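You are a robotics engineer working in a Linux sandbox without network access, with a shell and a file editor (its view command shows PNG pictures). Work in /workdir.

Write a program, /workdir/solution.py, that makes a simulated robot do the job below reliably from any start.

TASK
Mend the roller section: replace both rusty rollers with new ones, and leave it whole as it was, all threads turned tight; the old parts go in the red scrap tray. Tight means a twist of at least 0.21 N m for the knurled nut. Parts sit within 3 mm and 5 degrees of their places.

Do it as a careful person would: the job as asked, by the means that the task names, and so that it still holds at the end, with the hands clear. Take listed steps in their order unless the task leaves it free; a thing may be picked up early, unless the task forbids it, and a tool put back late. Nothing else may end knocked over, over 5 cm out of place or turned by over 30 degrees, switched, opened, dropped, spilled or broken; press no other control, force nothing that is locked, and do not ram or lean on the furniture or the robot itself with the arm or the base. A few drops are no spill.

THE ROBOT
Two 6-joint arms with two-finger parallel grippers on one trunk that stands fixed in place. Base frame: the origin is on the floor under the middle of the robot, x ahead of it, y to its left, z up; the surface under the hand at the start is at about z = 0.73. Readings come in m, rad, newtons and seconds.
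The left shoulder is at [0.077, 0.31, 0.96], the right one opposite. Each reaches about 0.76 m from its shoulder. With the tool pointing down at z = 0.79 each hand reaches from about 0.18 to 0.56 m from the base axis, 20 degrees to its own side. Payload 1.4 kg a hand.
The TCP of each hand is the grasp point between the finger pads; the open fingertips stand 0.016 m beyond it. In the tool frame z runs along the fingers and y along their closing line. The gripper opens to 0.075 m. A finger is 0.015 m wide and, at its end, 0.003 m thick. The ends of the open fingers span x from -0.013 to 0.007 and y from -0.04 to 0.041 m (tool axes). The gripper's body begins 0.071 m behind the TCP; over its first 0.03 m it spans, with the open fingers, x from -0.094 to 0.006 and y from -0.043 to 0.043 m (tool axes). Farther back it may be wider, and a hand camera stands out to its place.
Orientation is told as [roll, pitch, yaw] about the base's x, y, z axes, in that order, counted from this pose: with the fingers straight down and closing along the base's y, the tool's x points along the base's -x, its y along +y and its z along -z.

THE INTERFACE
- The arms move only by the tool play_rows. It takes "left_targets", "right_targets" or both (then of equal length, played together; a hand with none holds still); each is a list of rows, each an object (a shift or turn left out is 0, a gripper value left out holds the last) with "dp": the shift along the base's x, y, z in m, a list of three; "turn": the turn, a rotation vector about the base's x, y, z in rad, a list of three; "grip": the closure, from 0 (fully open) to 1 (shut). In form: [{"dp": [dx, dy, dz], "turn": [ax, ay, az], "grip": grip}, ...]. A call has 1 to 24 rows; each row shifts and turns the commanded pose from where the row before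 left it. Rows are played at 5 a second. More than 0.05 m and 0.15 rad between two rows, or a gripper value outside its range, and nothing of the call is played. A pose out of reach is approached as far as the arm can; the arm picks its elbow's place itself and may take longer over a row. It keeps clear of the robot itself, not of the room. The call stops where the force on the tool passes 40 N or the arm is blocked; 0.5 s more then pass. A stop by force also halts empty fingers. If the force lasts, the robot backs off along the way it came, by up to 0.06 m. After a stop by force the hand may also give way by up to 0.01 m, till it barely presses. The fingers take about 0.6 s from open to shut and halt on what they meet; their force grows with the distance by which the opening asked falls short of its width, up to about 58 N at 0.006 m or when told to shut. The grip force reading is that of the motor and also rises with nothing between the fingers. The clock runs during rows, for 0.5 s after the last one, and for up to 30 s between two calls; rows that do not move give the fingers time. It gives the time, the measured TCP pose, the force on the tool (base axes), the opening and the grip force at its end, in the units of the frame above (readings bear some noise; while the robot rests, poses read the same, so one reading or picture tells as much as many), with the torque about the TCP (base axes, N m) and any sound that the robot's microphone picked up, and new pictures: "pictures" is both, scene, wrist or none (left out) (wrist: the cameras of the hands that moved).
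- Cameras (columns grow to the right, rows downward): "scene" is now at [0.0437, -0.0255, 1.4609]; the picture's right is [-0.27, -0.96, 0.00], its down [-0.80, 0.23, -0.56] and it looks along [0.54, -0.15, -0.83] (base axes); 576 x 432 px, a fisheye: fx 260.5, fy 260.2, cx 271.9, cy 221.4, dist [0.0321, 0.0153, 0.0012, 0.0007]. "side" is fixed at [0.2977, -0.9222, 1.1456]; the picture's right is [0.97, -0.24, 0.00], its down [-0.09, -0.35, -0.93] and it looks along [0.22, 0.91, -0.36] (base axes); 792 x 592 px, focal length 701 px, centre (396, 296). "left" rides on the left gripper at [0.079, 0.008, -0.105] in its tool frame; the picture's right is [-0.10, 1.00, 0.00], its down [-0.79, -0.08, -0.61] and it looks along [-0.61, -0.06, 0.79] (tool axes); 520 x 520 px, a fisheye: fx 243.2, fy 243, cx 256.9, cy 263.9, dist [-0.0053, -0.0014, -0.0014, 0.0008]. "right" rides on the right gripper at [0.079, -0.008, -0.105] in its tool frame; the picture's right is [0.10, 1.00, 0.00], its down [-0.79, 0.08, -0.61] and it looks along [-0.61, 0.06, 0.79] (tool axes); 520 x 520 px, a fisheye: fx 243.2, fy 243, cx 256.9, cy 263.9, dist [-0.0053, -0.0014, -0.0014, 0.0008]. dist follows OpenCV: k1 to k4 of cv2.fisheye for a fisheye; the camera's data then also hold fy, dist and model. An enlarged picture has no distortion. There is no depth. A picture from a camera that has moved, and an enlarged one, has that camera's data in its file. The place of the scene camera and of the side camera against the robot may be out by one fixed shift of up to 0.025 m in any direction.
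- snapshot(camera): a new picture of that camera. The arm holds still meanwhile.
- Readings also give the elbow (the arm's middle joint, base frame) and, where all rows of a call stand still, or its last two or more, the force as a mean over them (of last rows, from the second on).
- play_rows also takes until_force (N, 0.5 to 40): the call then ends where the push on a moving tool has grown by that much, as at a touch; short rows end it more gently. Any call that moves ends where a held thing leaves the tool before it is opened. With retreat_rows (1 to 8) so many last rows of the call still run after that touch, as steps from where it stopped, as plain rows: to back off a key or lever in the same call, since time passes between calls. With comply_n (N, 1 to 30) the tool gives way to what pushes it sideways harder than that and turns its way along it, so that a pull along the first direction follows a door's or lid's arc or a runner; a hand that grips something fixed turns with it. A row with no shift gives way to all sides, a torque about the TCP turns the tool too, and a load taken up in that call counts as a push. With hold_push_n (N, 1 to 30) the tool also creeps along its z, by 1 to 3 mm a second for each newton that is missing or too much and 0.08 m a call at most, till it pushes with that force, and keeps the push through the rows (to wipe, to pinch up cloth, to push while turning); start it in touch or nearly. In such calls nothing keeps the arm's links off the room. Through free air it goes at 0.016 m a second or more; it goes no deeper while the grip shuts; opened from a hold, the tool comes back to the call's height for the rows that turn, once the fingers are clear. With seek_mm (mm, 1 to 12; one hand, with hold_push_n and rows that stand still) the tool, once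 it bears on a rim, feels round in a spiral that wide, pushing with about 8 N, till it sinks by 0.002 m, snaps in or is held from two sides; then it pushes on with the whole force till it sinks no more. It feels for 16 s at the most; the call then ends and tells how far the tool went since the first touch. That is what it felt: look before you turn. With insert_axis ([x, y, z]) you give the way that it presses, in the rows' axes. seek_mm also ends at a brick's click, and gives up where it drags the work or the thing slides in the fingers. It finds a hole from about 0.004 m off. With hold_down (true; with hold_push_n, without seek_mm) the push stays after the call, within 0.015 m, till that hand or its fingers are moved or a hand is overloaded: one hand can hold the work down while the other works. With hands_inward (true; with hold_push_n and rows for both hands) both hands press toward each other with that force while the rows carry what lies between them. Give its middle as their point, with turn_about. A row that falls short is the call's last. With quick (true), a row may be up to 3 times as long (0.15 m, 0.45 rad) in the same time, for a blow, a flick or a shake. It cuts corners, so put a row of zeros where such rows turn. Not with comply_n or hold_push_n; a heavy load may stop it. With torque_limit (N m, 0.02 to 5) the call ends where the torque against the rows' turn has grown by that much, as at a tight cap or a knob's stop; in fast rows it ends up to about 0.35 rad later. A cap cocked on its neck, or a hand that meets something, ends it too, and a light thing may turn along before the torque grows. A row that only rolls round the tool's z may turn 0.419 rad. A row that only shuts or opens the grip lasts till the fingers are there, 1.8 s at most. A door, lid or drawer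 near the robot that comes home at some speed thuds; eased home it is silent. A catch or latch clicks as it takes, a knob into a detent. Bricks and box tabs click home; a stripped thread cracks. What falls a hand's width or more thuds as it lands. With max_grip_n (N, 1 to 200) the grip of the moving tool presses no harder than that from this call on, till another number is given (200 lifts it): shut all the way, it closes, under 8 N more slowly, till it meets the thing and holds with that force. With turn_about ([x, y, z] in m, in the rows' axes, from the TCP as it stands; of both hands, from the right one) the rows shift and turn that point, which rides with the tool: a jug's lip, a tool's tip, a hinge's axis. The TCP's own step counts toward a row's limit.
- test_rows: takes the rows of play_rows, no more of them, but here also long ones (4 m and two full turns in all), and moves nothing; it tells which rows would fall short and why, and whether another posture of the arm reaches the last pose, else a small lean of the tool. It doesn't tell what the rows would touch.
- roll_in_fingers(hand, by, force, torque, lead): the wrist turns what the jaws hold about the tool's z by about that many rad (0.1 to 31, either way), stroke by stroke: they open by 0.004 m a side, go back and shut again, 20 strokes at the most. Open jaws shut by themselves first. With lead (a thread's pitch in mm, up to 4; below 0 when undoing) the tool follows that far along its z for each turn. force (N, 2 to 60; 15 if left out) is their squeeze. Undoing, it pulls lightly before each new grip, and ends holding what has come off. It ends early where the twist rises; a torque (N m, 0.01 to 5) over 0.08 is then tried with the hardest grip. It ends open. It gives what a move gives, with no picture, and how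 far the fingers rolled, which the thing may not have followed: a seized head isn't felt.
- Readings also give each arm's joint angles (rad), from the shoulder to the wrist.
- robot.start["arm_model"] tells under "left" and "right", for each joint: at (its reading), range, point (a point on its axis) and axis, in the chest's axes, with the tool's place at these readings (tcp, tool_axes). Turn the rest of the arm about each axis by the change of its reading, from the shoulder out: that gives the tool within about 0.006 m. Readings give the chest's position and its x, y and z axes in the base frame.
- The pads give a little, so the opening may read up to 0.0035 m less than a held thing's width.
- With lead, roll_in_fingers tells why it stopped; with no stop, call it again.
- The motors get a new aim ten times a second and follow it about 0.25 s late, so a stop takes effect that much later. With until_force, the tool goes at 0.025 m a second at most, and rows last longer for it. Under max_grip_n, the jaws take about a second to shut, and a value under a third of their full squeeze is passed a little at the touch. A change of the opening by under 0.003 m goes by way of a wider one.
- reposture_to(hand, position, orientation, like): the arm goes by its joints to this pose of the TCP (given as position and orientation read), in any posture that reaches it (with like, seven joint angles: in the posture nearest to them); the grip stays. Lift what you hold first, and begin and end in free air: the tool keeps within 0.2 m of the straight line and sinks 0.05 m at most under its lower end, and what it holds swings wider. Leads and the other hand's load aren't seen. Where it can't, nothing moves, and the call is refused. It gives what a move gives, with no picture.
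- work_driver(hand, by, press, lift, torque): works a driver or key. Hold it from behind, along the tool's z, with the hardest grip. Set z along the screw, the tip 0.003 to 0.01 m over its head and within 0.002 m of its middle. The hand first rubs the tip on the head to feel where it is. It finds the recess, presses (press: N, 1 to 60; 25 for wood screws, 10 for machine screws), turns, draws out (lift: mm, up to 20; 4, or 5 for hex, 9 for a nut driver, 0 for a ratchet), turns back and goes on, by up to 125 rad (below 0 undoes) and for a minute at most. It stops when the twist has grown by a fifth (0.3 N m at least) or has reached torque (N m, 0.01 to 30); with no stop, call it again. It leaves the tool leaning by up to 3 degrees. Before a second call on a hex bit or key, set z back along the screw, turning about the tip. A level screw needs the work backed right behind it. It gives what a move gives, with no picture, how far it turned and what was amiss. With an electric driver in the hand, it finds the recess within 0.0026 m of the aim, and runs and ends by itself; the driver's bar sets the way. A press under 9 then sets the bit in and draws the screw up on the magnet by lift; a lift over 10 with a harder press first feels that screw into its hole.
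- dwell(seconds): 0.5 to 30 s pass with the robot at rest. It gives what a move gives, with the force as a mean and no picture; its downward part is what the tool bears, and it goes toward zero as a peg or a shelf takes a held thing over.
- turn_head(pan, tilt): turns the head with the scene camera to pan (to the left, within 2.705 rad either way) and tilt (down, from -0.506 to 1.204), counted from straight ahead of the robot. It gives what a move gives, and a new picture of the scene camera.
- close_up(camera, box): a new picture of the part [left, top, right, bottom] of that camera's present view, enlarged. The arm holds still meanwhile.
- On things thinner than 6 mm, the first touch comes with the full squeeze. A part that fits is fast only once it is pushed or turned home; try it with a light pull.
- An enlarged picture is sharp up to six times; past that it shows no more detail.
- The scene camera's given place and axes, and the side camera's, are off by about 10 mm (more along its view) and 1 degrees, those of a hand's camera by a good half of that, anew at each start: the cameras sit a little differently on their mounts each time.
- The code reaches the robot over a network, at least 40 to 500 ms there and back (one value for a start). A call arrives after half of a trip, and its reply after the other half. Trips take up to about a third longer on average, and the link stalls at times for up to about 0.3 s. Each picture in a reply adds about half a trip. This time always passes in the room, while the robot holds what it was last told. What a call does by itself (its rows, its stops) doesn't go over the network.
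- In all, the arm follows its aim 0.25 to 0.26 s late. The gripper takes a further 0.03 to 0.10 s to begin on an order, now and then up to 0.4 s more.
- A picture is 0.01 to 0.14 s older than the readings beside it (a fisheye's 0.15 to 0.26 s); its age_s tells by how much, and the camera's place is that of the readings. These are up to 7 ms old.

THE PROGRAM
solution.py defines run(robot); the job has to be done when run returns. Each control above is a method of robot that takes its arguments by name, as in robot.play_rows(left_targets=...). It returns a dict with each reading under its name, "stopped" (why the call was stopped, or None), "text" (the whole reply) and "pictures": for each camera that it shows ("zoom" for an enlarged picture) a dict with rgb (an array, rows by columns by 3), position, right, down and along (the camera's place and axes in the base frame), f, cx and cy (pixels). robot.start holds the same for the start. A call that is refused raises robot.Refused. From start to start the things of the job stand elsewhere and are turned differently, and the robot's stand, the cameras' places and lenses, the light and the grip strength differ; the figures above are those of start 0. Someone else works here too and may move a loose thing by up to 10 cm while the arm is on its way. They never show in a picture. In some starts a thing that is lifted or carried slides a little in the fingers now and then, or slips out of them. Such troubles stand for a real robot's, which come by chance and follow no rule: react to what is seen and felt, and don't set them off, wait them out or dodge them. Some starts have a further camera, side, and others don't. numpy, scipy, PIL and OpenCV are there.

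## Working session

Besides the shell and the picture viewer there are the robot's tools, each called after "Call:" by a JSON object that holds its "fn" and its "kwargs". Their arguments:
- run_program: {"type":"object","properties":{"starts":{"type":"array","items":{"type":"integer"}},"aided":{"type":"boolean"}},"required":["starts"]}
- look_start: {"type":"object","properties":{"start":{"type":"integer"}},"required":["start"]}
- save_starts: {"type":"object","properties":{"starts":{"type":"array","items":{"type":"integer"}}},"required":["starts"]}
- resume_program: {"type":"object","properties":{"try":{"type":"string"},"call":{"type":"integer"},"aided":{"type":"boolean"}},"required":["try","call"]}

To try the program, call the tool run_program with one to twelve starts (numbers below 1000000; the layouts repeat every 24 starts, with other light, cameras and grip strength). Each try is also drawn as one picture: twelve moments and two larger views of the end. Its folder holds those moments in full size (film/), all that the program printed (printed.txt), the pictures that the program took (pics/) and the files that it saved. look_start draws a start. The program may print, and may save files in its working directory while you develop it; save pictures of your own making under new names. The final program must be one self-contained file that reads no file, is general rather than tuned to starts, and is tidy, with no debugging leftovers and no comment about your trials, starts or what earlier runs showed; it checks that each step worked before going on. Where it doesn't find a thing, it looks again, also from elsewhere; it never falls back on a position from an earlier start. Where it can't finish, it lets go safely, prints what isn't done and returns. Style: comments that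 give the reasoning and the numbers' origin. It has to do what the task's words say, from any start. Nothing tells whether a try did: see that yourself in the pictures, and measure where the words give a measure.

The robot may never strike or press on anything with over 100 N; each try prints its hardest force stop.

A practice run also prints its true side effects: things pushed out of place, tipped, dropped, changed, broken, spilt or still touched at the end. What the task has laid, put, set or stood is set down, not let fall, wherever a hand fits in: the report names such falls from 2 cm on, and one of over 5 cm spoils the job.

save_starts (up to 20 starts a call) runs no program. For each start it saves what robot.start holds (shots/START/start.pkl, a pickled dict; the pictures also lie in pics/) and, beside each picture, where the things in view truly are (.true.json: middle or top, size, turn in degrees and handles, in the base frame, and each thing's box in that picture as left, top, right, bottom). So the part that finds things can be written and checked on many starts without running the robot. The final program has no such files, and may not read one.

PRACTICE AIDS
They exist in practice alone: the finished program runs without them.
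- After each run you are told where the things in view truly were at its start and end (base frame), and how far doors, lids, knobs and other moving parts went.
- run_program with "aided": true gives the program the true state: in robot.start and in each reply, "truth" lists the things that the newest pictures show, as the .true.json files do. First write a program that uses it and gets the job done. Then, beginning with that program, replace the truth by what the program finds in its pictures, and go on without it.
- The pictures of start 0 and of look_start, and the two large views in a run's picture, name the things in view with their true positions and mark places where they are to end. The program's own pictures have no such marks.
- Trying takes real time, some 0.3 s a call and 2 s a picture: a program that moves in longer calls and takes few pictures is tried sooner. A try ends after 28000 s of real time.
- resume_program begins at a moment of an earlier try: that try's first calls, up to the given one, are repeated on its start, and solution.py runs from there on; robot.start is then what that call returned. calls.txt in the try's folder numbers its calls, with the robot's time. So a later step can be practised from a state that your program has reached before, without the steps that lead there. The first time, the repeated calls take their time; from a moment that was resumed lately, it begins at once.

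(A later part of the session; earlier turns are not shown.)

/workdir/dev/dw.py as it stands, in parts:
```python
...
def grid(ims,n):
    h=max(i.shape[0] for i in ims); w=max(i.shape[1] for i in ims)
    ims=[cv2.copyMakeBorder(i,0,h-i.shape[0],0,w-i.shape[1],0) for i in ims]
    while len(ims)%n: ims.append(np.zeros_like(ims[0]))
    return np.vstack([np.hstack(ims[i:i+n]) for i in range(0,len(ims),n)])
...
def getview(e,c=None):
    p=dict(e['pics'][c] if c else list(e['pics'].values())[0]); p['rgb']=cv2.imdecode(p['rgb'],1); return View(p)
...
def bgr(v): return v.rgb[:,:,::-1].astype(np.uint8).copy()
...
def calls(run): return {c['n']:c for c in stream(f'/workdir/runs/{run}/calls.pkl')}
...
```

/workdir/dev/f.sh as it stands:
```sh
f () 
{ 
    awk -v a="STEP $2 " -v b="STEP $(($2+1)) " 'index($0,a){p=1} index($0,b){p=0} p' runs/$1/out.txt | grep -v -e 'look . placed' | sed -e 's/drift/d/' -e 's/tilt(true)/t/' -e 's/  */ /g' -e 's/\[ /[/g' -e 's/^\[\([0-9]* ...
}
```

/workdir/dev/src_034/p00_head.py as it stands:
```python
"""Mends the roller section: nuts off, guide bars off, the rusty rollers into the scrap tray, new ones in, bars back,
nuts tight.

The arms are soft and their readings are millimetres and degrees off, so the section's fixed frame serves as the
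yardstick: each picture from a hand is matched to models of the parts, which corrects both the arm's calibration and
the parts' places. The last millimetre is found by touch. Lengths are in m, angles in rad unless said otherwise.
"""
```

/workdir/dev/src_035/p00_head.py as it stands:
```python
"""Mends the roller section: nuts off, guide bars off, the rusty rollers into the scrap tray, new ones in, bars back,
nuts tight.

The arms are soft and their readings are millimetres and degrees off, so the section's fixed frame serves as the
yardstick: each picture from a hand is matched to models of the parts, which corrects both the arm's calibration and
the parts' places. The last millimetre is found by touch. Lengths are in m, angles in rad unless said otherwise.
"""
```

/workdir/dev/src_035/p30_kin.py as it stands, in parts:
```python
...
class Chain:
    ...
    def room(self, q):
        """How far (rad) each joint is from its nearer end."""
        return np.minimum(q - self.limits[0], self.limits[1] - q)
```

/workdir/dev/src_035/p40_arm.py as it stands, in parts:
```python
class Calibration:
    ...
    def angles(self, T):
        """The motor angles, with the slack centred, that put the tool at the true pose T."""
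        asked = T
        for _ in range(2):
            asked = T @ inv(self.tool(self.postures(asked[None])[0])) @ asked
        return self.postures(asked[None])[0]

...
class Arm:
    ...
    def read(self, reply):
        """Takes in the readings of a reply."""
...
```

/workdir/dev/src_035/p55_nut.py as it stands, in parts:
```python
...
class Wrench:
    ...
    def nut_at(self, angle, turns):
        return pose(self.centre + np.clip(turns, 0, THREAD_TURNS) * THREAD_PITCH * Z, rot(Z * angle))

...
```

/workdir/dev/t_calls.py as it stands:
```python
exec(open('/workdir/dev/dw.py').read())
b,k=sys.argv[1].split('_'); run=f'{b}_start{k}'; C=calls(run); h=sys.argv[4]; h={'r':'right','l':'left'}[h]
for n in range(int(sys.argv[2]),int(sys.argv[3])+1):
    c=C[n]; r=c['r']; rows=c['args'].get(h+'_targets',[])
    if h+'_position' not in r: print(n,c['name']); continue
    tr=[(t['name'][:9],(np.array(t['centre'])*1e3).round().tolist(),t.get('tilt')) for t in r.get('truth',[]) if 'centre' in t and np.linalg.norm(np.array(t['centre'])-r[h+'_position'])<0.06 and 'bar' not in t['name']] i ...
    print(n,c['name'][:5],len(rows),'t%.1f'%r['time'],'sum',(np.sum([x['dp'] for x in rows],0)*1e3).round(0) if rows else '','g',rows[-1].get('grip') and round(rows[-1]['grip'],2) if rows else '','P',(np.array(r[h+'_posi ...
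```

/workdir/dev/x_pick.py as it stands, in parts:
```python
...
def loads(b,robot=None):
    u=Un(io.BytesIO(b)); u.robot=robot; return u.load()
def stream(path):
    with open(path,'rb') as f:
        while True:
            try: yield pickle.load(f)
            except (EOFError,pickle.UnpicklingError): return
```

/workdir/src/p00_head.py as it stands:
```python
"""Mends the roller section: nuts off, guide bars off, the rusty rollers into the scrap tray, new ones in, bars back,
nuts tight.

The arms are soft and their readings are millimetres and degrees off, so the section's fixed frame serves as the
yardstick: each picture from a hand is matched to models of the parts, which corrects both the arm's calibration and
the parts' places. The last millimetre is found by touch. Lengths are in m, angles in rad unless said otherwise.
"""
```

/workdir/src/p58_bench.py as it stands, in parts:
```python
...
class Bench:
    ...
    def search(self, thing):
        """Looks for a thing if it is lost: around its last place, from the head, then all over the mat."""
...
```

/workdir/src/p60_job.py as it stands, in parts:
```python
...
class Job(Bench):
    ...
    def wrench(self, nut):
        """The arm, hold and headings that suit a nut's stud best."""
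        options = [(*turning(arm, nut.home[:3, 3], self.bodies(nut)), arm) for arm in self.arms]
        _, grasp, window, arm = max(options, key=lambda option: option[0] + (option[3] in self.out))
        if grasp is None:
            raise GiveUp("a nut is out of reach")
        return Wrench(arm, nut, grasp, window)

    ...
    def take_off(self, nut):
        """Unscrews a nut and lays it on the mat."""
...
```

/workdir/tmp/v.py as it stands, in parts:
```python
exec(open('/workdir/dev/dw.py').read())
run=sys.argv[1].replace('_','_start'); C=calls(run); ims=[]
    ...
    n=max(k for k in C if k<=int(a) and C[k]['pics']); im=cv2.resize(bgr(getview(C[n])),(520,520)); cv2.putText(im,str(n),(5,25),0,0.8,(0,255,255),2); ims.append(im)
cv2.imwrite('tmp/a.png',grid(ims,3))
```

```bash
cd /workdir; . dev/f.sh; c() { W=170 f $1 $2 | grep -v "dab\|SEARCH\|look" | sed 's/moved \[[^]]*\]//; s/yaw 0.0//' | sed -n "$3"p; echo; }; c 036_start324 17 1,14; c 036_start326 17 1,22; c 036_start327 18 1,40
```

```text
427 STEP 17 corner nut cpu 181
427 turn[l lean28 win125]
427 CORNER 48 of 70
427 plan nut[l off-2 p0 t-0]
432 CHANGE cradle [-57. 345. 0. -80. 0.2] -> [-59.9 347.6 0. 9.8 -0.1] err [-0.9 -0.4 -10. ] yaw -0.2 t 0.0
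432 locate nut 82 [-37.6 213.3 14.5 -60.5 0.2]  err [0.4 1.3 4.5]  t 0.0
432 reach False 
432 plan nut[l off-2 p0 t-0]
434 locate nut 85 [-37.6 213.6 14.8 -60.5 0.2]  err [0.4 1.6 4.8]  t 0.0
435 reach True [-0.1 0.3 -0.5 0.2 0.1 -0. ]
439 grasp nut w 28.8 [-35.3 214.6 33.2 -15.5 0.8] slid [-0. 0.2 -0.3 0. -0. -44.9] err [-0.3 3.6 5.2]  t 1.0
443 SETBACK the nut does not show in the fingers as it should
443 lower failed [-117.6 -149.8 29.6 15.3 0. ] F [-1.0, 0.9, 1.2]
448 turn[l lean28 win125]

422 STEP 17 corner nut cpu 174
422 turn[r lean10 win225]
422 CORNER 45 of 70
422 plan nut[r off2 p0 t0]
426 locate nut 80 [49.6 -203.2 14.2 44.8 0.3]  err [-0.4 -0.2 4.2]  t 0.0
427 reach True [0.2 -1.2 -0.3 -0.1 0.2 -0. ]
431 grasp nut w 27.0 [51.1 -203.6 31.7 89.8 0.1] slid [-0.3 0.2 -0.2 0.1 -0.1 -45. ] err [0.1 -0.6 2.7]  t 0.0
434 SETBACK the nut does not show in the fingers as it should
434 lower failed [115.9 -100.1 27.9 -0.6 0.5] F [-0.9, 0.0, 0.3]
439 turn[r lean10 win225]
439 CORNER 45 of 70
442 SETBACK the nut does not show in the fingers as it should
442 lower failed [116.2 -49.7 23.8 -0.6 0.9] F [1.3, 0.9, 1.3]
447 turn[r lean10 win225]
447 CORNER 45 of 70
449 grasp nut 41/49 w 27.0 [119.3 -100.7 31.6 -0.4 0.1] slid [-0.5 0.2 -0.3 -0. -0.1 -0. ] err [2.3 0.3 2.6]  t 1.0
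454 lower True [118.4 -99.7 12.8 -0.3 -0.2] F [-6.6, 0.0, 3.5]
457 SETBACK the nut is not where it was
459 turn[r lean10 win225]
459 CORNER 45 of 70
463 found [117.5 -100.6 14. -0.4 0. ] err [0.5 -1.6 4. ]  t 0.0
463 plan nut[r off3 p-0 t0]

433 STEP 18 screw_on nut cpu 148
433 turn[r lean28 win140]
433 plan nut[r off-3 p0 t-0]
435 locate nut 71 [4.7 -245.9 13.8 -90. 0.2]  err [-1.3 -2.9 0.8]  t 30.0
442 reach True [-0.5 0.7 -0.1 0.1 -0.1 -0. ]
446 grasp nut 58/63 w 27.0 [6.6 -245.5 32.3 90. 0.2] slid [0.4 0.1 0.2 0.2 0.1 0.1] err [-0.4 -3.5 1.3]  t 30.0
448 grasp nut 42/55 w 27.0 [-11.1 -211.2 33.1 75.2 2.8] slid [-3.6 0. -3.1 -0. -2.5 -0. ] err [0.9 0.8 4.1]  t 29.0
452 lower True [-12.5 -215.1 15.7 75. 0. ] F [1.1, 1.0, 10.7]
455 locate nut 36/43/56/10/33/37/14 [-13. -215.7 14. 0.2 -0. ]  err [-1. -3.7 1. ]  t 49.0
457 locate nut 73 [-12.3 -214. 15.1 75.2 0.1]  err [-0.3 -2. 2.1]  t 49.0
459 reach True [-0.9 -0.8 -0.6 -0.2 0.2 -0.4]
463 SETBACK the nut does not show in the fingers as it should
468 turn[r lean28 win140]
471 SETBACK the nut does not show in the fingers as it should
471 lower failed [92.3 0.9 105. 28.7 -0.1] F [-2.0, -0.5, 0.3]
476 turn[r lean28 win140]
478 SETBACK the nut does not show in the fingers as it should
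478 lower failed [93.9 1.1 107.1 75.4 0.2] F [0.4, 0.9, 0.9]
483 turn[r lean28 win140]
485 SETBACK the nut does not show in the fingers as it should
485 lower failed [92.8 -1.3 106.8 52.2 -0.1] F [1.1, 1.2, 1.4]
490 turn[r lean28 win140]
492 grasp nut 21/30 w 26.7 [91.1 -0.5 104.1 28.9 -0.1] slid [-0.9 0.7 -0.4 0.1 -0.2 0.4] err [1.1 -0.5 5.1]  t 52.0
539 lower True [100.3 3.5 90.7 29.3 1.6] F [-0.5, 0.2, 0.4]
540 grasp nut 19/31 w 26.7 [101.4 4.2 91.3 29.3 1.8] slid [0. -0. -0. 0. -0.2 0. ] err [0.4 0.2 4.3]  t 50.0
540 Traceback (most recent call last):
 File "solution.py", line 2540, in run
 job.attempt(*step)
 ~~~~~~~~~~~^^^^^^^
 File "solution.py", line 1945, in attempt
 return step(*args)
 File "solution.py", line 2326, in screw_on
 wrench.do_up()
 ~~~~~~~~~~~~^^
 File "solution.py", line 2619, in <lambda>
 if CFG.get('corner'): Wrench.do_up=lambda s:(_ for _ in ()).throw(Cap())
 ~~~~~~~~~~~~~~~~~~~~~^^^^^^^
 File "solution.py", line 2619, in <genexpr>
 if CFG.get('corner'): Wrench.do_up=lambda s:(_ for _ in ()).throw(Cap())
<run_path>.Cap
```

```bash
cd /workdir; . dev/f.sh; c() { W=170 f $1 $2 | grep -v "dab\|SEARCH\|look\|turn\|CORNER" | sed 's/moved \[[^]]*\]//; s/yaw 0.0//' | sed -n "$3"p; echo; }; grep -h "INJECT\|locate nut" runs/036_start330/out.txt | sed 's/moved \[[^]]*\]//; s/yaw 0.0//' | cut -c1-130 | head -14;  c 036_start326 17 14,24; c 036_start322 18 1,22; W=130 f 036_start323 8 | grep -B2 "lost the" | head -8; python3 - <<'EOF'
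exec(open('/workdir/dev/dw.py').read())
ims=[]
for run,ns in (('324',(443,)),('326',(434,457,467)),('330',(430,478)),('327',(457,)),('322',(418,438))):
    C=calls('036_start'+run)
    for a in ns:
        n=max(k for k in C if k<=int(a) and C[k]['pics']); im=cv2.resize(bgr(getview(C[n]))[60:400,90:430],(400,400)); cv2.putText(im,run+' '+str(n),(5,25),0,0.8,(0,255,255),2); ims.append(im)
cv2.imwrite('tmp/a.png',grid(ims,3))
EOF
```

```text
[28 123]   locate nut 56 [-93.    0.   81.9  -0.   -0. ]  err [-0.   0.   3.9]  tilt(true) 0.0
[79 275]   locate nut 85 [ -51.9 -206.8   13.6    6.3   -0.3]  err [ 0.1 -0.8  3.6]  tilt(true) 0.0
[81 281]   locate nut 80 [93.1 -0.1 81.9  0.   0. ]  err [ 0.1 -0.1  3.9]  tilt(true) 0.0
[169 583]   locate nut 58/56/0/0/39/17/15/49 [  17.6 -208.    13.6   -3.3    0.3]  err [-0.4  0.   3.6]  tilt(true) 0.0
[193 668] INJECT bar [93.1 -0.  67.  90.  -0. ] row 1 of 11
[252 844] INJECT rusty roller [   5.6 -122.3  129.5    0.3    9.8] row 10 of 31
[331 1044] INJECT new roller [-161.1  286.3   97.6  -65.3    3. ] row 4 of 29
[372 1160] INJECT bar [-183.3   26.8   61.7   89.8    1.5] row 8 of 12
[430 1304]   locate nut 3/42/38/53/41/43/18/25 [   3.5 -138.1   14.6   -0.4   -0. ]  err [17.5 93.9  1.6]  tilt(true) 49.0
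[434 1321]   locate nut 0/48/42/0/0/0/30/34/45 [ -15.9 -230.8   14.    -0.4   -0. ]  err [-1.9  1.2  1. ]  tilt(true) 49.0
[447 1371]   locate nut 55/54/19/0/0/8/0/38/60/61/56 [ -15.  -234.9   14.4   -0.4   -0. ]  err [-1.  -2.9  1.4]  tilt(true) 49.0
[460 1401]   locate nut 88 [ -67.4 -240.    13.8   89.6   -0.2]  err [-1.4 -2.   0.8]  tilt(true) 49.0
[462 1408]   locate nut 90 [ -67.2 -240.3   14.    89.6   -0.2]  err [-1.2 -2.3  1. ]  tilt(true) 49.0
[476 1442]   locate nut 81 [-161.9 -127.6   14.7   89.5    0.1]  err [-1.9 -2.6  1.7]  tilt(true) 49.0
463 plan nut[r off3 p-0 t0]
465 SETBACK the nut is not where it was
469 found [117.6 -100.4 14. -0.4 -0. ] err [0.6 -1.4 4. ]  t 0.0
469 plan nut[r off3 p-0 t-0]
471 SETBACK the nut is not where it was
479 found [117.6 -100.4 14. -0.4 -0. ] err [0.6 -1.4 4. ]  t 0.0
479 plan nut[r off3 p0 t-0]
481 SETBACK the nut is not where it was
487 found [117.7 -100.5 14. -0.4 0. ] err [0.7 -1.5 4. ]  t 0.0
487 plan nut[r off3 p0 t0]
489 SETBACK the nut is not where it was

389 STEP 18 screw_on nut cpu 155
389 plan nut[l off-3 p0 t0]
391 locate nut 0/0/80/0 [26.3 251.2 14.5 -44.5 0. ]  err [-64.5 3.4 4.5]  t 0.0
391 reach False 
391 RAKE nut [26.3 251.2 14.5 -44.5 0. ] cost 3.7 pitch -0 err [-64.5 3.4 4.5]  t 0.0
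399 [-22.6 6.8] F[0. -0. 2.] [-22.7 0.2] F[-1. -2. 0.] [32.4 -5.8] F[1. 4. -0.] [32.1 43.2] F[0. -0. -2.]
399 SETBACK no way was found to move the nut
406 found [9.3 216.7 14.3 -44.5 -0. ] err [-81.6 -31.1 4.3]  t 0.0
408 locate nut 18/39/18/9/10/15/13/14/41/47 [8.7 215.2 14.2 -44.5 0. ]  err [-82.1 -32.7 4.2]  t 0.0
410 reach True [-0.8 0.3 1.6 0.1 0. -0. ]
411 SETBACK the fingers did not close on the nut
418 CHANGE cradle [-33.8 318.5 0. 90. -0.1] -> [13.5 299. 0. -44.2 -0. ] err [0.4 0.2 -10. ] yaw -0.2 t 0.0
418 SETBACK the nut is not where it was
422 found [69.6 244.6 44.1 -44.5 -0.4] err [-21.2 -3.3 34.1]  t 0.0
424 locate nut 57/0/51/0/59/57 [67.3 247.3 43.7 15.5 0.2]  err [-23.6 -0.6 33.7]  t 0.0
426 reach True [0.6 0.4 1.1 0.2 -0. 0.1]
427 SETBACK the fingers did not close on the nut
433 locate nut 57/0/42/0/58/54/56/0/16/37/36/9/40/47 [74.5 264.6 42.7 -44.5 0.4]  err [-16.3 16.8 32.7]  t 0.0
433 reach False 
433 SETBACK the nut has been moved
438 SETBACK the nut is not where it was
446 found [48.9 -18.2 78.7 -44.5 0.9] err [-68.8 -119. 68.7]  t 0.0

103 stroke 1.43 w 27.1 G 58.8 Tz -0.04 F [5.8, 1.3, 0.3] at [-4.6 -4.3 -14.6]
107 stroke 1.79 w 26.7 G 56.5 Tz -0.05 F [8.4, 2.7, 3.5] at [-3.3 -4.1 -10.8]
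111 SETBACK the fingers lost the nut
--
140 stroke 3.62 w 27.4 G 58.9 Tz -0.07 F [-0.4, 1.3, 0.1] at [-7.5 0.2 -2.8]
144 stroke 3.98 w 28.0 G 58.9 Tz -0.05 F [2.6, 2.1, 0.4] at [-12.9 -6.2 -18.6]
148 SETBACK the fingers lost the nut
--
```

View /workdir/tmp/a.png

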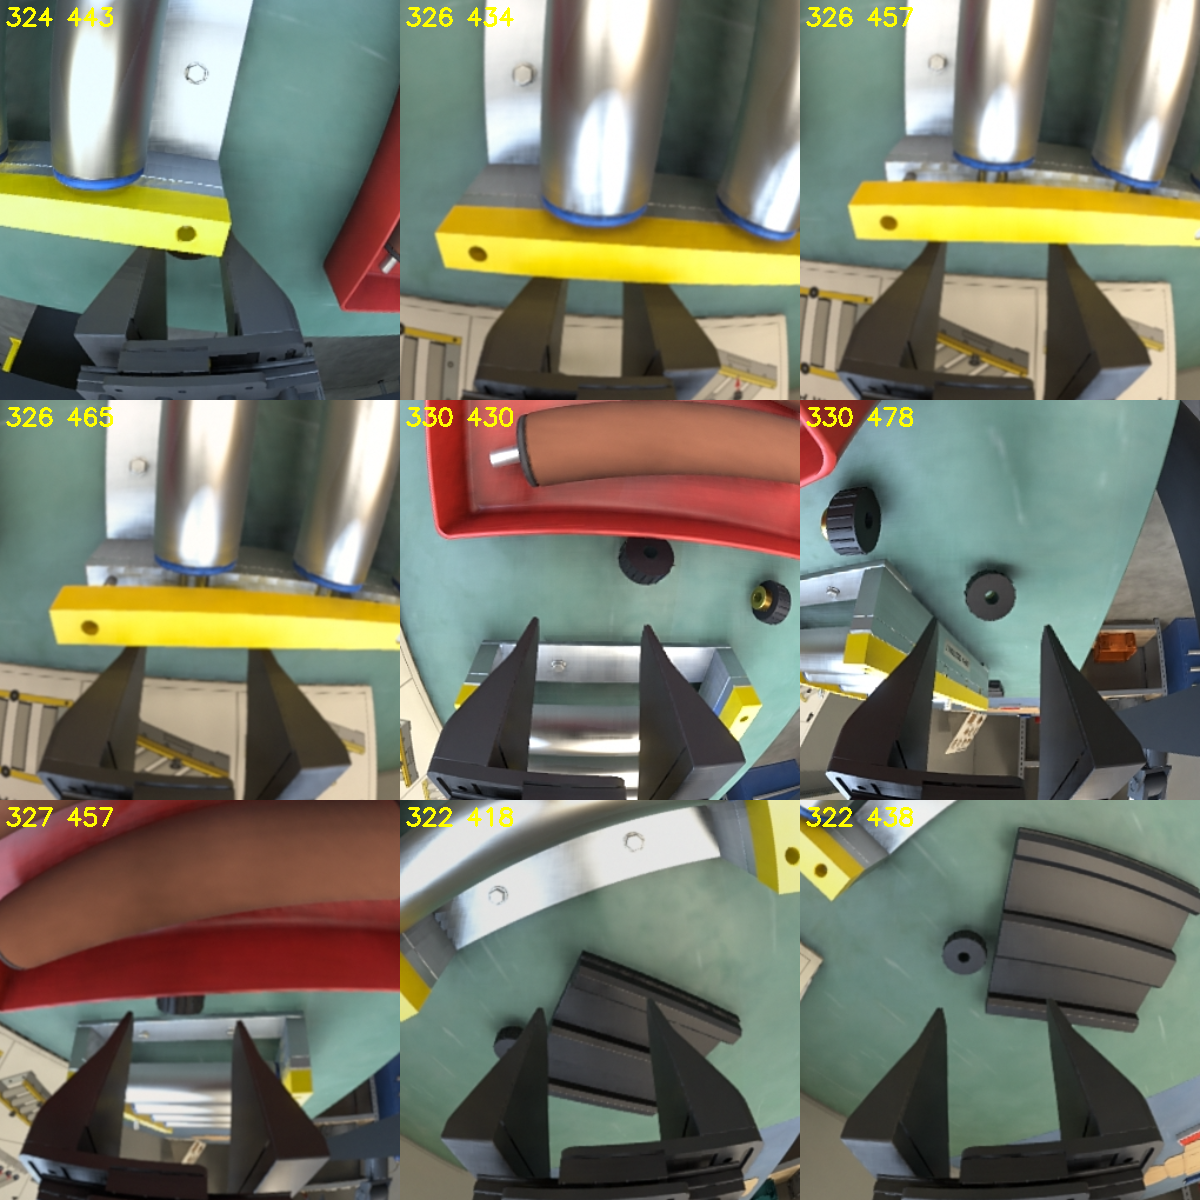

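```bash
cd /workdir; . dev/f.sh; W=130 f 036_start323 8 | sed -n 1,22p; python3 dev/t_calls.py 036_323 99 112 l | cut -c1-190;  python3 dev/t_calls.py 036_323 99 112 r | cut -c1-190
```

```text
81 STEP 8 take_off nut cpu 43
81 turn[r lean28 win130]
83 locate nut 81 [93.1 -0.2 81.8 0. 0. ] moved [0.1 -0.2 -0.2 -0. -0. 0. ] err [0.1 -0.2 3.8] yaw 0.0 t 0.0
84 reach True [-1.7 -0.4 -0. -0.1 0.1 -0.1]
87 stroke 0.36 w 28.9 G 59.1 Tz -0.04 F [6.5, 1.4, 3.8] at [-1.3 -2.5 -11.1]
91 stroke 0.71 w 26.7 G 59.6 Tz -0.07 F [0.4, -0.7, 0.3] at [-6.3 -0. -1.3]
98 stroke 1.07 w 26.6 G 59.1 Tz -0.11 F [1.6, 0.6, -0.5] at [-7.5 -5.9 -19.2]
103 stroke 1.43 w 27.1 G 58.8 Tz -0.04 F [5.8, 1.3, 0.3] at [-4.6 -4.3 -14.6]
107 stroke 1.79 w 26.7 G 56.5 Tz -0.05 F [8.4, 2.7, 3.5] at [-3.3 -4.1 -10.8]
111 SETBACK the fingers lost the nut
115 turn[r lean28 win130]
117 locate nut 72 [93. -0.1 84.3 -0.5 0. ] moved [0. -0.1 -0.4 -0. -0. 0. ] err [0. -0.1 3.3] yaw 0.0 t 0.0
118 reach True [-1. 0.5 -0.3 0. 0.1 -0.1]
122 stroke 2.19 w 27.4 G 59.1 Tz -0.08 F [1.9, 0.5, 0.2] at [-15.4 -8.6 -26.6]
126 stroke 2.55 w 26.7 G 58.0 Tz -0.06 F [8.9, 3.0, 6.4] at [-3. 2.2 5.1]
131 stroke 2.90 w 27.0 G 59.0 Tz -0.1 F [4.1, 1.6, 0.1] at [-8. -3.1 -17. ]
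136 stroke 3.26 w 27.0 G 58.9 Tz -0.1 F [-0.6, 1.0, 0.3] at [-17.1 -10.5 -23.2]
140 stroke 3.62 w 27.4 G 58.9 Tz -0.07 F [-0.4, 1.3, 0.1] at [-7.5 0.2 -2.8]
144 stroke 3.98 w 28.0 G 58.9 Tz -0.05 F [2.6, 2.1, 0.4] at [-12.9 -6.2 -18.6]
148 SETBACK the fingers lost the nut
152 turn[r lean28 win130]
154 locate nut 85 [93.1 -0.2 87.1 -0.5 -0. ] moved [0.1 -0.2 -0.3 -0. 0. 0. ] err [0.1 -0.2 4.1] yaw 0.0 t 0.0
99 play_ 0 t319.5 sum  g  P [ 133.7  625.3 1005. ] w75.0 G 0.0 F [0.2, 0.4, 0.3]   
100 play_ 0 t325.2 sum  g  P [ 133.8  625.3 1005. ] w75.0 G 0.0 F [0.2, 0.2, -0.3]   
101 play_ 0 t328.1 sum  g  P [ 133.8  625.3 1005.1] w75.0 G 0.0 F [0.0, -0.1, 0.2]   
102 play_ 0 t329.4 sum  g  P [ 133.8  625.3 1005.1] w75.0 G 0.1 F [0.5, 0.2, 0.1]   
103 play_ 0 t334.9 sum  g  P [ 133.8  625.3 1005.1] w75.0 G 0.0 F [-0.1, 0.5, 0.4]   
104 play_ 0 t336.0 sum  g  P [ 133.8  625.3 1005.1] w75.0 G 0.0 F [0.1, -0.1, -0.1]   
105 play_ 0 t341.9 sum  g  P [ 133.8  625.3 1005.2] w75.0 G 0.0 F [-0.2, 0.5, -0.1]   
106 play_ 0 t344.8 sum  g  P [ 133.8  625.3 1005.2] w75.0 G 0.1 F [-0.6, -0.4, 0.5]   
107 play_ 0 t350.5 sum  g  P [ 133.8  625.3 1005.2] w75.0 G 0.1 F [0.1, 0.0, -0.2]   
108 play_ 0 t351.8 sum  g  P [ 133.8  625.4 1005.2] w75.0 G 0.0 F [-0.7, -0.4, 0.0]   
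109 play_ 0 t357.3 sum  g  P [ 133.8  625.4 1005.2] w75.0 G 0.0 F [-0.2, 0.1, 0.7]   
110 play_ 0 t358.7 sum  g  P [ 133.8  625.4 1005.2] w75.0 G 0.1 F [-0.6, 0.6, 0.8]   
111 play_ 0 t364.4 sum  g  P [ 133.8  625.4 1005.3] w75.0 G 0.0 F [-0.1, 0.1, -0.1]   
112 dwell 0 t365.6 sum  g  P [ 133.8  625.4 1005.3] w75.0 G 0.0 F [0.0, 0.4, 0.2]   
99 play_ 2 t319.5 sum [ 2.  7. 18.] g 0.31 P [ 539.2 -102.4  809.2] w51.7 G 0.1 F [5.4, 0.6, 0.5]   
100 play_ 24 t325.2 sum [ -8.   4. -17.] g 0.31 P [540.5 -92.2 822.5] w51.7 G 0.0 F [1.8, 0.3, 1.9]   
101 play_ 11 t328.1 sum [-2. -6. -8.] g None P [537.7 -96.  814.9] w51.7 G 0.1 F [-1.5, -0.1, 3.2]   
102 play_ 1 t329.4 sum [ 7.  5. 19.] g 1.0 P [543.3 -88.4 809.7] w27.3 G 59.4 F [3.1, 1.9, -3.2]   
103 play_ 24 t334.9 sum [  1. -10. -10.] g 1.0 P [ 536.3 -106.6  801.9] w27.1 G 58.8 F [5.8, 1.3, 0.3]   
104 play_ 2 t336.0 sum [ 3.  7. 19.] g 0.31 P [544.1 -98.5 815. ] w51.9 G 0.0 F [6.3, 1.2, 0.0]   
105 play_ 24 t341.9 sum [ -9.   4. -17.] g 0.31 P [538.5 -91.3 821.9] w51.9 G 0.1 F [2.2, 0.3, 2.0]   
106 play_ 11 t344.8 sum [-2. -6. -8.] g None P [536.5 -94.6 816.7] w51.9 G 0.1 F [-0.1, 0.4, 1.0]   
107 play_ 24 t350.5 sum [ 8. -5.  8.] g 1.0 P [ 537.5 -106.5  805.6] w26.7 G 56.5 F [8.4, 2.7, 3.5]   
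108 play_ 2 t351.8 sum [ 4.  8. 19.] g 0.31 P [544.1 -99.7 815. ] w52.3 G 0.1 F [7.4, 1.8, 0.2]   
109 play_ 24 t357.3 sum [-10.   4. -18.] g 0.31 P [537.2 -92.7 817.3] w52.3 G 0.2 F [2.6, 0.7, 1.0]   
110 play_ 1 t358.7 sum [ 4.  0. 10.] g 1.0 P [543.4 -96.6 836.7] w0.1 G 43.6 F [4.3, 2.6, 6.4]   
111 play_ 24 t364.4 sum [  2. -11. -11.] g 1.0 P [ 543.5 -102.2  821. ] w0.1 G 44.0 F [1.0, 1.8, 1.4]   
112 dwell 0 t365.6 sum  g  P [556.5 -97.6 834.4] w0.1 G 43.6 F [4.7, 0.6, 8.4]   
```

```bash
cd /workdir; python3 - <<'EOF'
import glob,re,numpy as np
o=[]
for r in sorted(glob.glob('runs/02[78]_*')+glob.glob('runs/03[246]_*')):
    t=open(r+'/out.txt').read(); m=re.search(r'\[(\d+) \d+\] STEP 8 take_off(.*?)\[(\d+) \d+\] STEP 9',t,re.S)
    if not m: continue
    s=m[2]; z=np.array([np.array(x.split(),float) for x in re.findall(r'stroke.* at \[([^\]]*)\]',s)])
    if len(z): o.append((int(r.split('start')[1])%24,'%s %s calls %d minz %.0f sd %.1f lost %d'%(r[5:8],re.search(r'turn\[(.*?)\]',s)[1],int(m[3])-int(m[1]),z[:,2].min(),z[:,2].std(),s.count('lost the'))))
for i,(k,s) in enumerate(sorted(o)): print('%2d %-62s'%(k,s),end='\n' if i%2 else '')
EOF
cat src/p30_kin.py | sed -n 1,59p | grep -n "def room" -A8; python3 - <<'EOF'
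exec(open('/workdir/dev/dw.py').read())
for run in ('036_start323','036_start330','036_start327','036_start333'):
    job=loads([c for c in stream(f'runs/{run}/check.pkl') if c['step']==8][0]['job']); w=job.wrench(job.things[7])
    A=np.linspace(w.first,w.last,9); q=np.array([w.arm.cal.angles(w.nut_at(a,0)@w.grasp) for a in A]); print(run,np.degrees(q[:,[1,2]].T).round(),np.degrees(w.arm.chain.room(q).min(1)).round())
print(np.degrees(w.arm.chain.limits).round())
EOF
```

```text
 0 027 r lean35 win110 calls 91 minz -1 sd 2.6 lost 0             0 028 r lean35 win105 calls 79 minz -0 sd 2.8 lost 0            
 0 032 r lean35 win110 calls 80 minz 0 sd 2.5 lost 0              1 028 r lean10 win225 calls 51 minz -1 sd 2.8 lost 0            
 2 027 r lean28 win120 calls 74 minz -2 sd 2.8 lost 0             2 028 r lean28 win125 calls 74 minz -0 sd 2.8 lost 0            
 2 032 r lean28 win120 calls 73 minz -0 sd 2.6 lost 0             3 027 r lean28 win110 calls 83 minz -2 sd 3.3 lost 0            
 3 028 r lean28 win110 calls 78 minz -2 sd 2.7 lost 0             3 032 r lean28 win110 calls 85 minz -0 sd 2.9 lost 0            
 4 032 r lean42 win90 calls 99 minz -2 sd 2.8 lost 0              5 028 r lean20 win150 calls 75 minz -2 sd 2.2 lost 0            
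 5 032 r lean20 win150 calls 65 minz -3 sd 3.4 lost 0             6 028 r lean20 win175 calls 71 minz -1 sd 3.2 lost 0            
 7 032 r lean10 win225 calls 52 minz -0 sd 3.2 lost 0             8 027 r lean10 win225 calls 51 minz 0 sd 2.6 lost 0             
 9 027 l lean28 win110 calls 85 minz -0 sd 3.0 lost 0             9 032 l lean28 win110 calls 77 minz 2 sd 2.6 lost 0             
10 028 l lean10 win225 calls 50 minz 1 sd 2.4 lost 0             10 034 l lean10 win230 calls 45 minz -1 sd 3.0 lost 0            
10 036 l lean10 win225 calls 53 minz -1 sd 2.8 lost 0            11 027 r lean28 win130 calls 108 minz -38 sd 18.9 lost 0         
11 028 r lean28 win125 calls 116 minz -8 sd 3.9 lost 2           11 036 r lean28 win130 calls 155 minz -27 sd 10.8 lost 4         
12 027 l lean28 win130 calls 90 minz -3 sd 3.3 lost 0            12 032 l lean28 win125 calls 78 minz -3 sd 3.4 lost 0            
12 034 l lean28 win120 calls 73 minz 0 sd 2.7 lost 0             12 036 l lean28 win120 calls 75 minz 0 sd 2.9 lost 0             
13 036 r lean28 win130 calls 72 minz -2 sd 3.0 lost 0            14 032 r lean10 win225 calls 50 minz 0 sd 2.4 lost 0             
14 036 r lean10 win225 calls 50 minz 0 sd 2.6 lost 0             15 027 r lean28 win140 calls 95 minz -1 sd 2.6 lost 0            
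15 036 r lean28 win140 calls 90 minz -0 sd 2.8 lost 0            16 032 r lean35 win110 calls 88 minz -4 sd 4.7 lost 0            
18 036 r lean35 win90 calls 90 minz -0 sd 2.9 lost 0             21 027 l lean20 win150 calls 67 minz 0 sd 2.7 lost 0             
21 032 l lean20 win145 calls 62 minz 1 sd 2.7 lost 0             21 036 l lean20 win150 calls 58 minz 1 sd 2.4 lost 0             
22 027 r lean35 win90 calls 98 minz -0 sd 2.6 lost 0             22 028 r lean35 win90 calls 95 minz -1 sd 2.7 lost 0             
23 027 r lean20 win180 calls 62 minz 1 sd 2.5 lost 0             57:    def room(self, q):
58-        """How far (rad) each joint is from its nearer end."""
59-        return np.minimum(q - self.limits[0], self.limits[1] - q)
036_start323 [[68. 59. 55. 52. 51. 52. 54. 59. 67.]
 [36. 53. 63. 68. 70. 69. 64. 55. 38.]] [13. 31. 41. 46. 48. 46. 41. 32. 16.]
036_start330 [[67. 61. 58. 56. 56. 56. 58. 61. 67.]
 [40. 52. 58. 62. 63. 62. 58. 51. 39.]] [17. 29. 36. 40. 41. 40. 36. 29. 17.]
036_start327 [[67. 58. 53. 50. 49. 50. 53. 58. 68.]
 [38. 56. 66. 71. 73. 71. 65. 55. 36.]] [16. 34. 44. 49. 51. 49. 43. 32. 13.]
036_start333 [[66. 60. 57. 55. 54. 55. 57. 61. 67.]
 [37. 50. 57. 61. 62. 61. 57. 49. 37.]] [15. 27. 35. 39. 40. 39. 34. 27. 14.]
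[[-147.  -87.   22.  -87.    3. -117.]
 [ 172.  117.  174.   87.  177.  117.]]
```

```bash
cd /workdir && ls && wc -l src/* && md5sum dev/final_035.py solution.py && cat dev/mk.sh
```

```text
dev
old
pics
runs
shots
solution.py
src
start0
tmp
     7 src/p00_head.py
   242 src/p10_geom.py
   108 src/p15_parts.py
    62 src/p17_grip.py
   187 src/p20_fit.py
   259 src/p25_find.py
    59 src/p30_kin.py
   321 src/p40_arm.py
   224 src/p50_plan.py
   102 src/p55_nut.py
   284 src/p58_bench.py
   540 src/p60_job.py
  2395 total
8ccc83cd0bf14703295f879bd1987e0a  dev/final_035.py
26bcab7f8ed9b8d6c024373a502b808e  solution.py
#!/bin/bash
# mk.sh 'json cfg' [extra files] : dev build ; mk.sh final : clean build
cd /workdir; parts=$(for p in p10_geom p20_fit p15_parts p17_grip p25_find p30_kin p40_arm p50_plan p55_nut p58_bench p60_job; do echo src/$p.py; done)
if [ "$1" = final ]; then cat src/p00_head.py $parts > solution.py; else echo "${1:-{\}}" > dev/cfg.json; shift; cat $parts dev/x_pick.py dev/x_tail.py "$@" | sed -e 's/^            if height < top - margin:$/            DAB(arm, thing, aim, drift, landed, height, ledge)\n&/' > solution.py; fi
python3 -c "compile(open('solution.py').read(),'s','exec')"; date
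```

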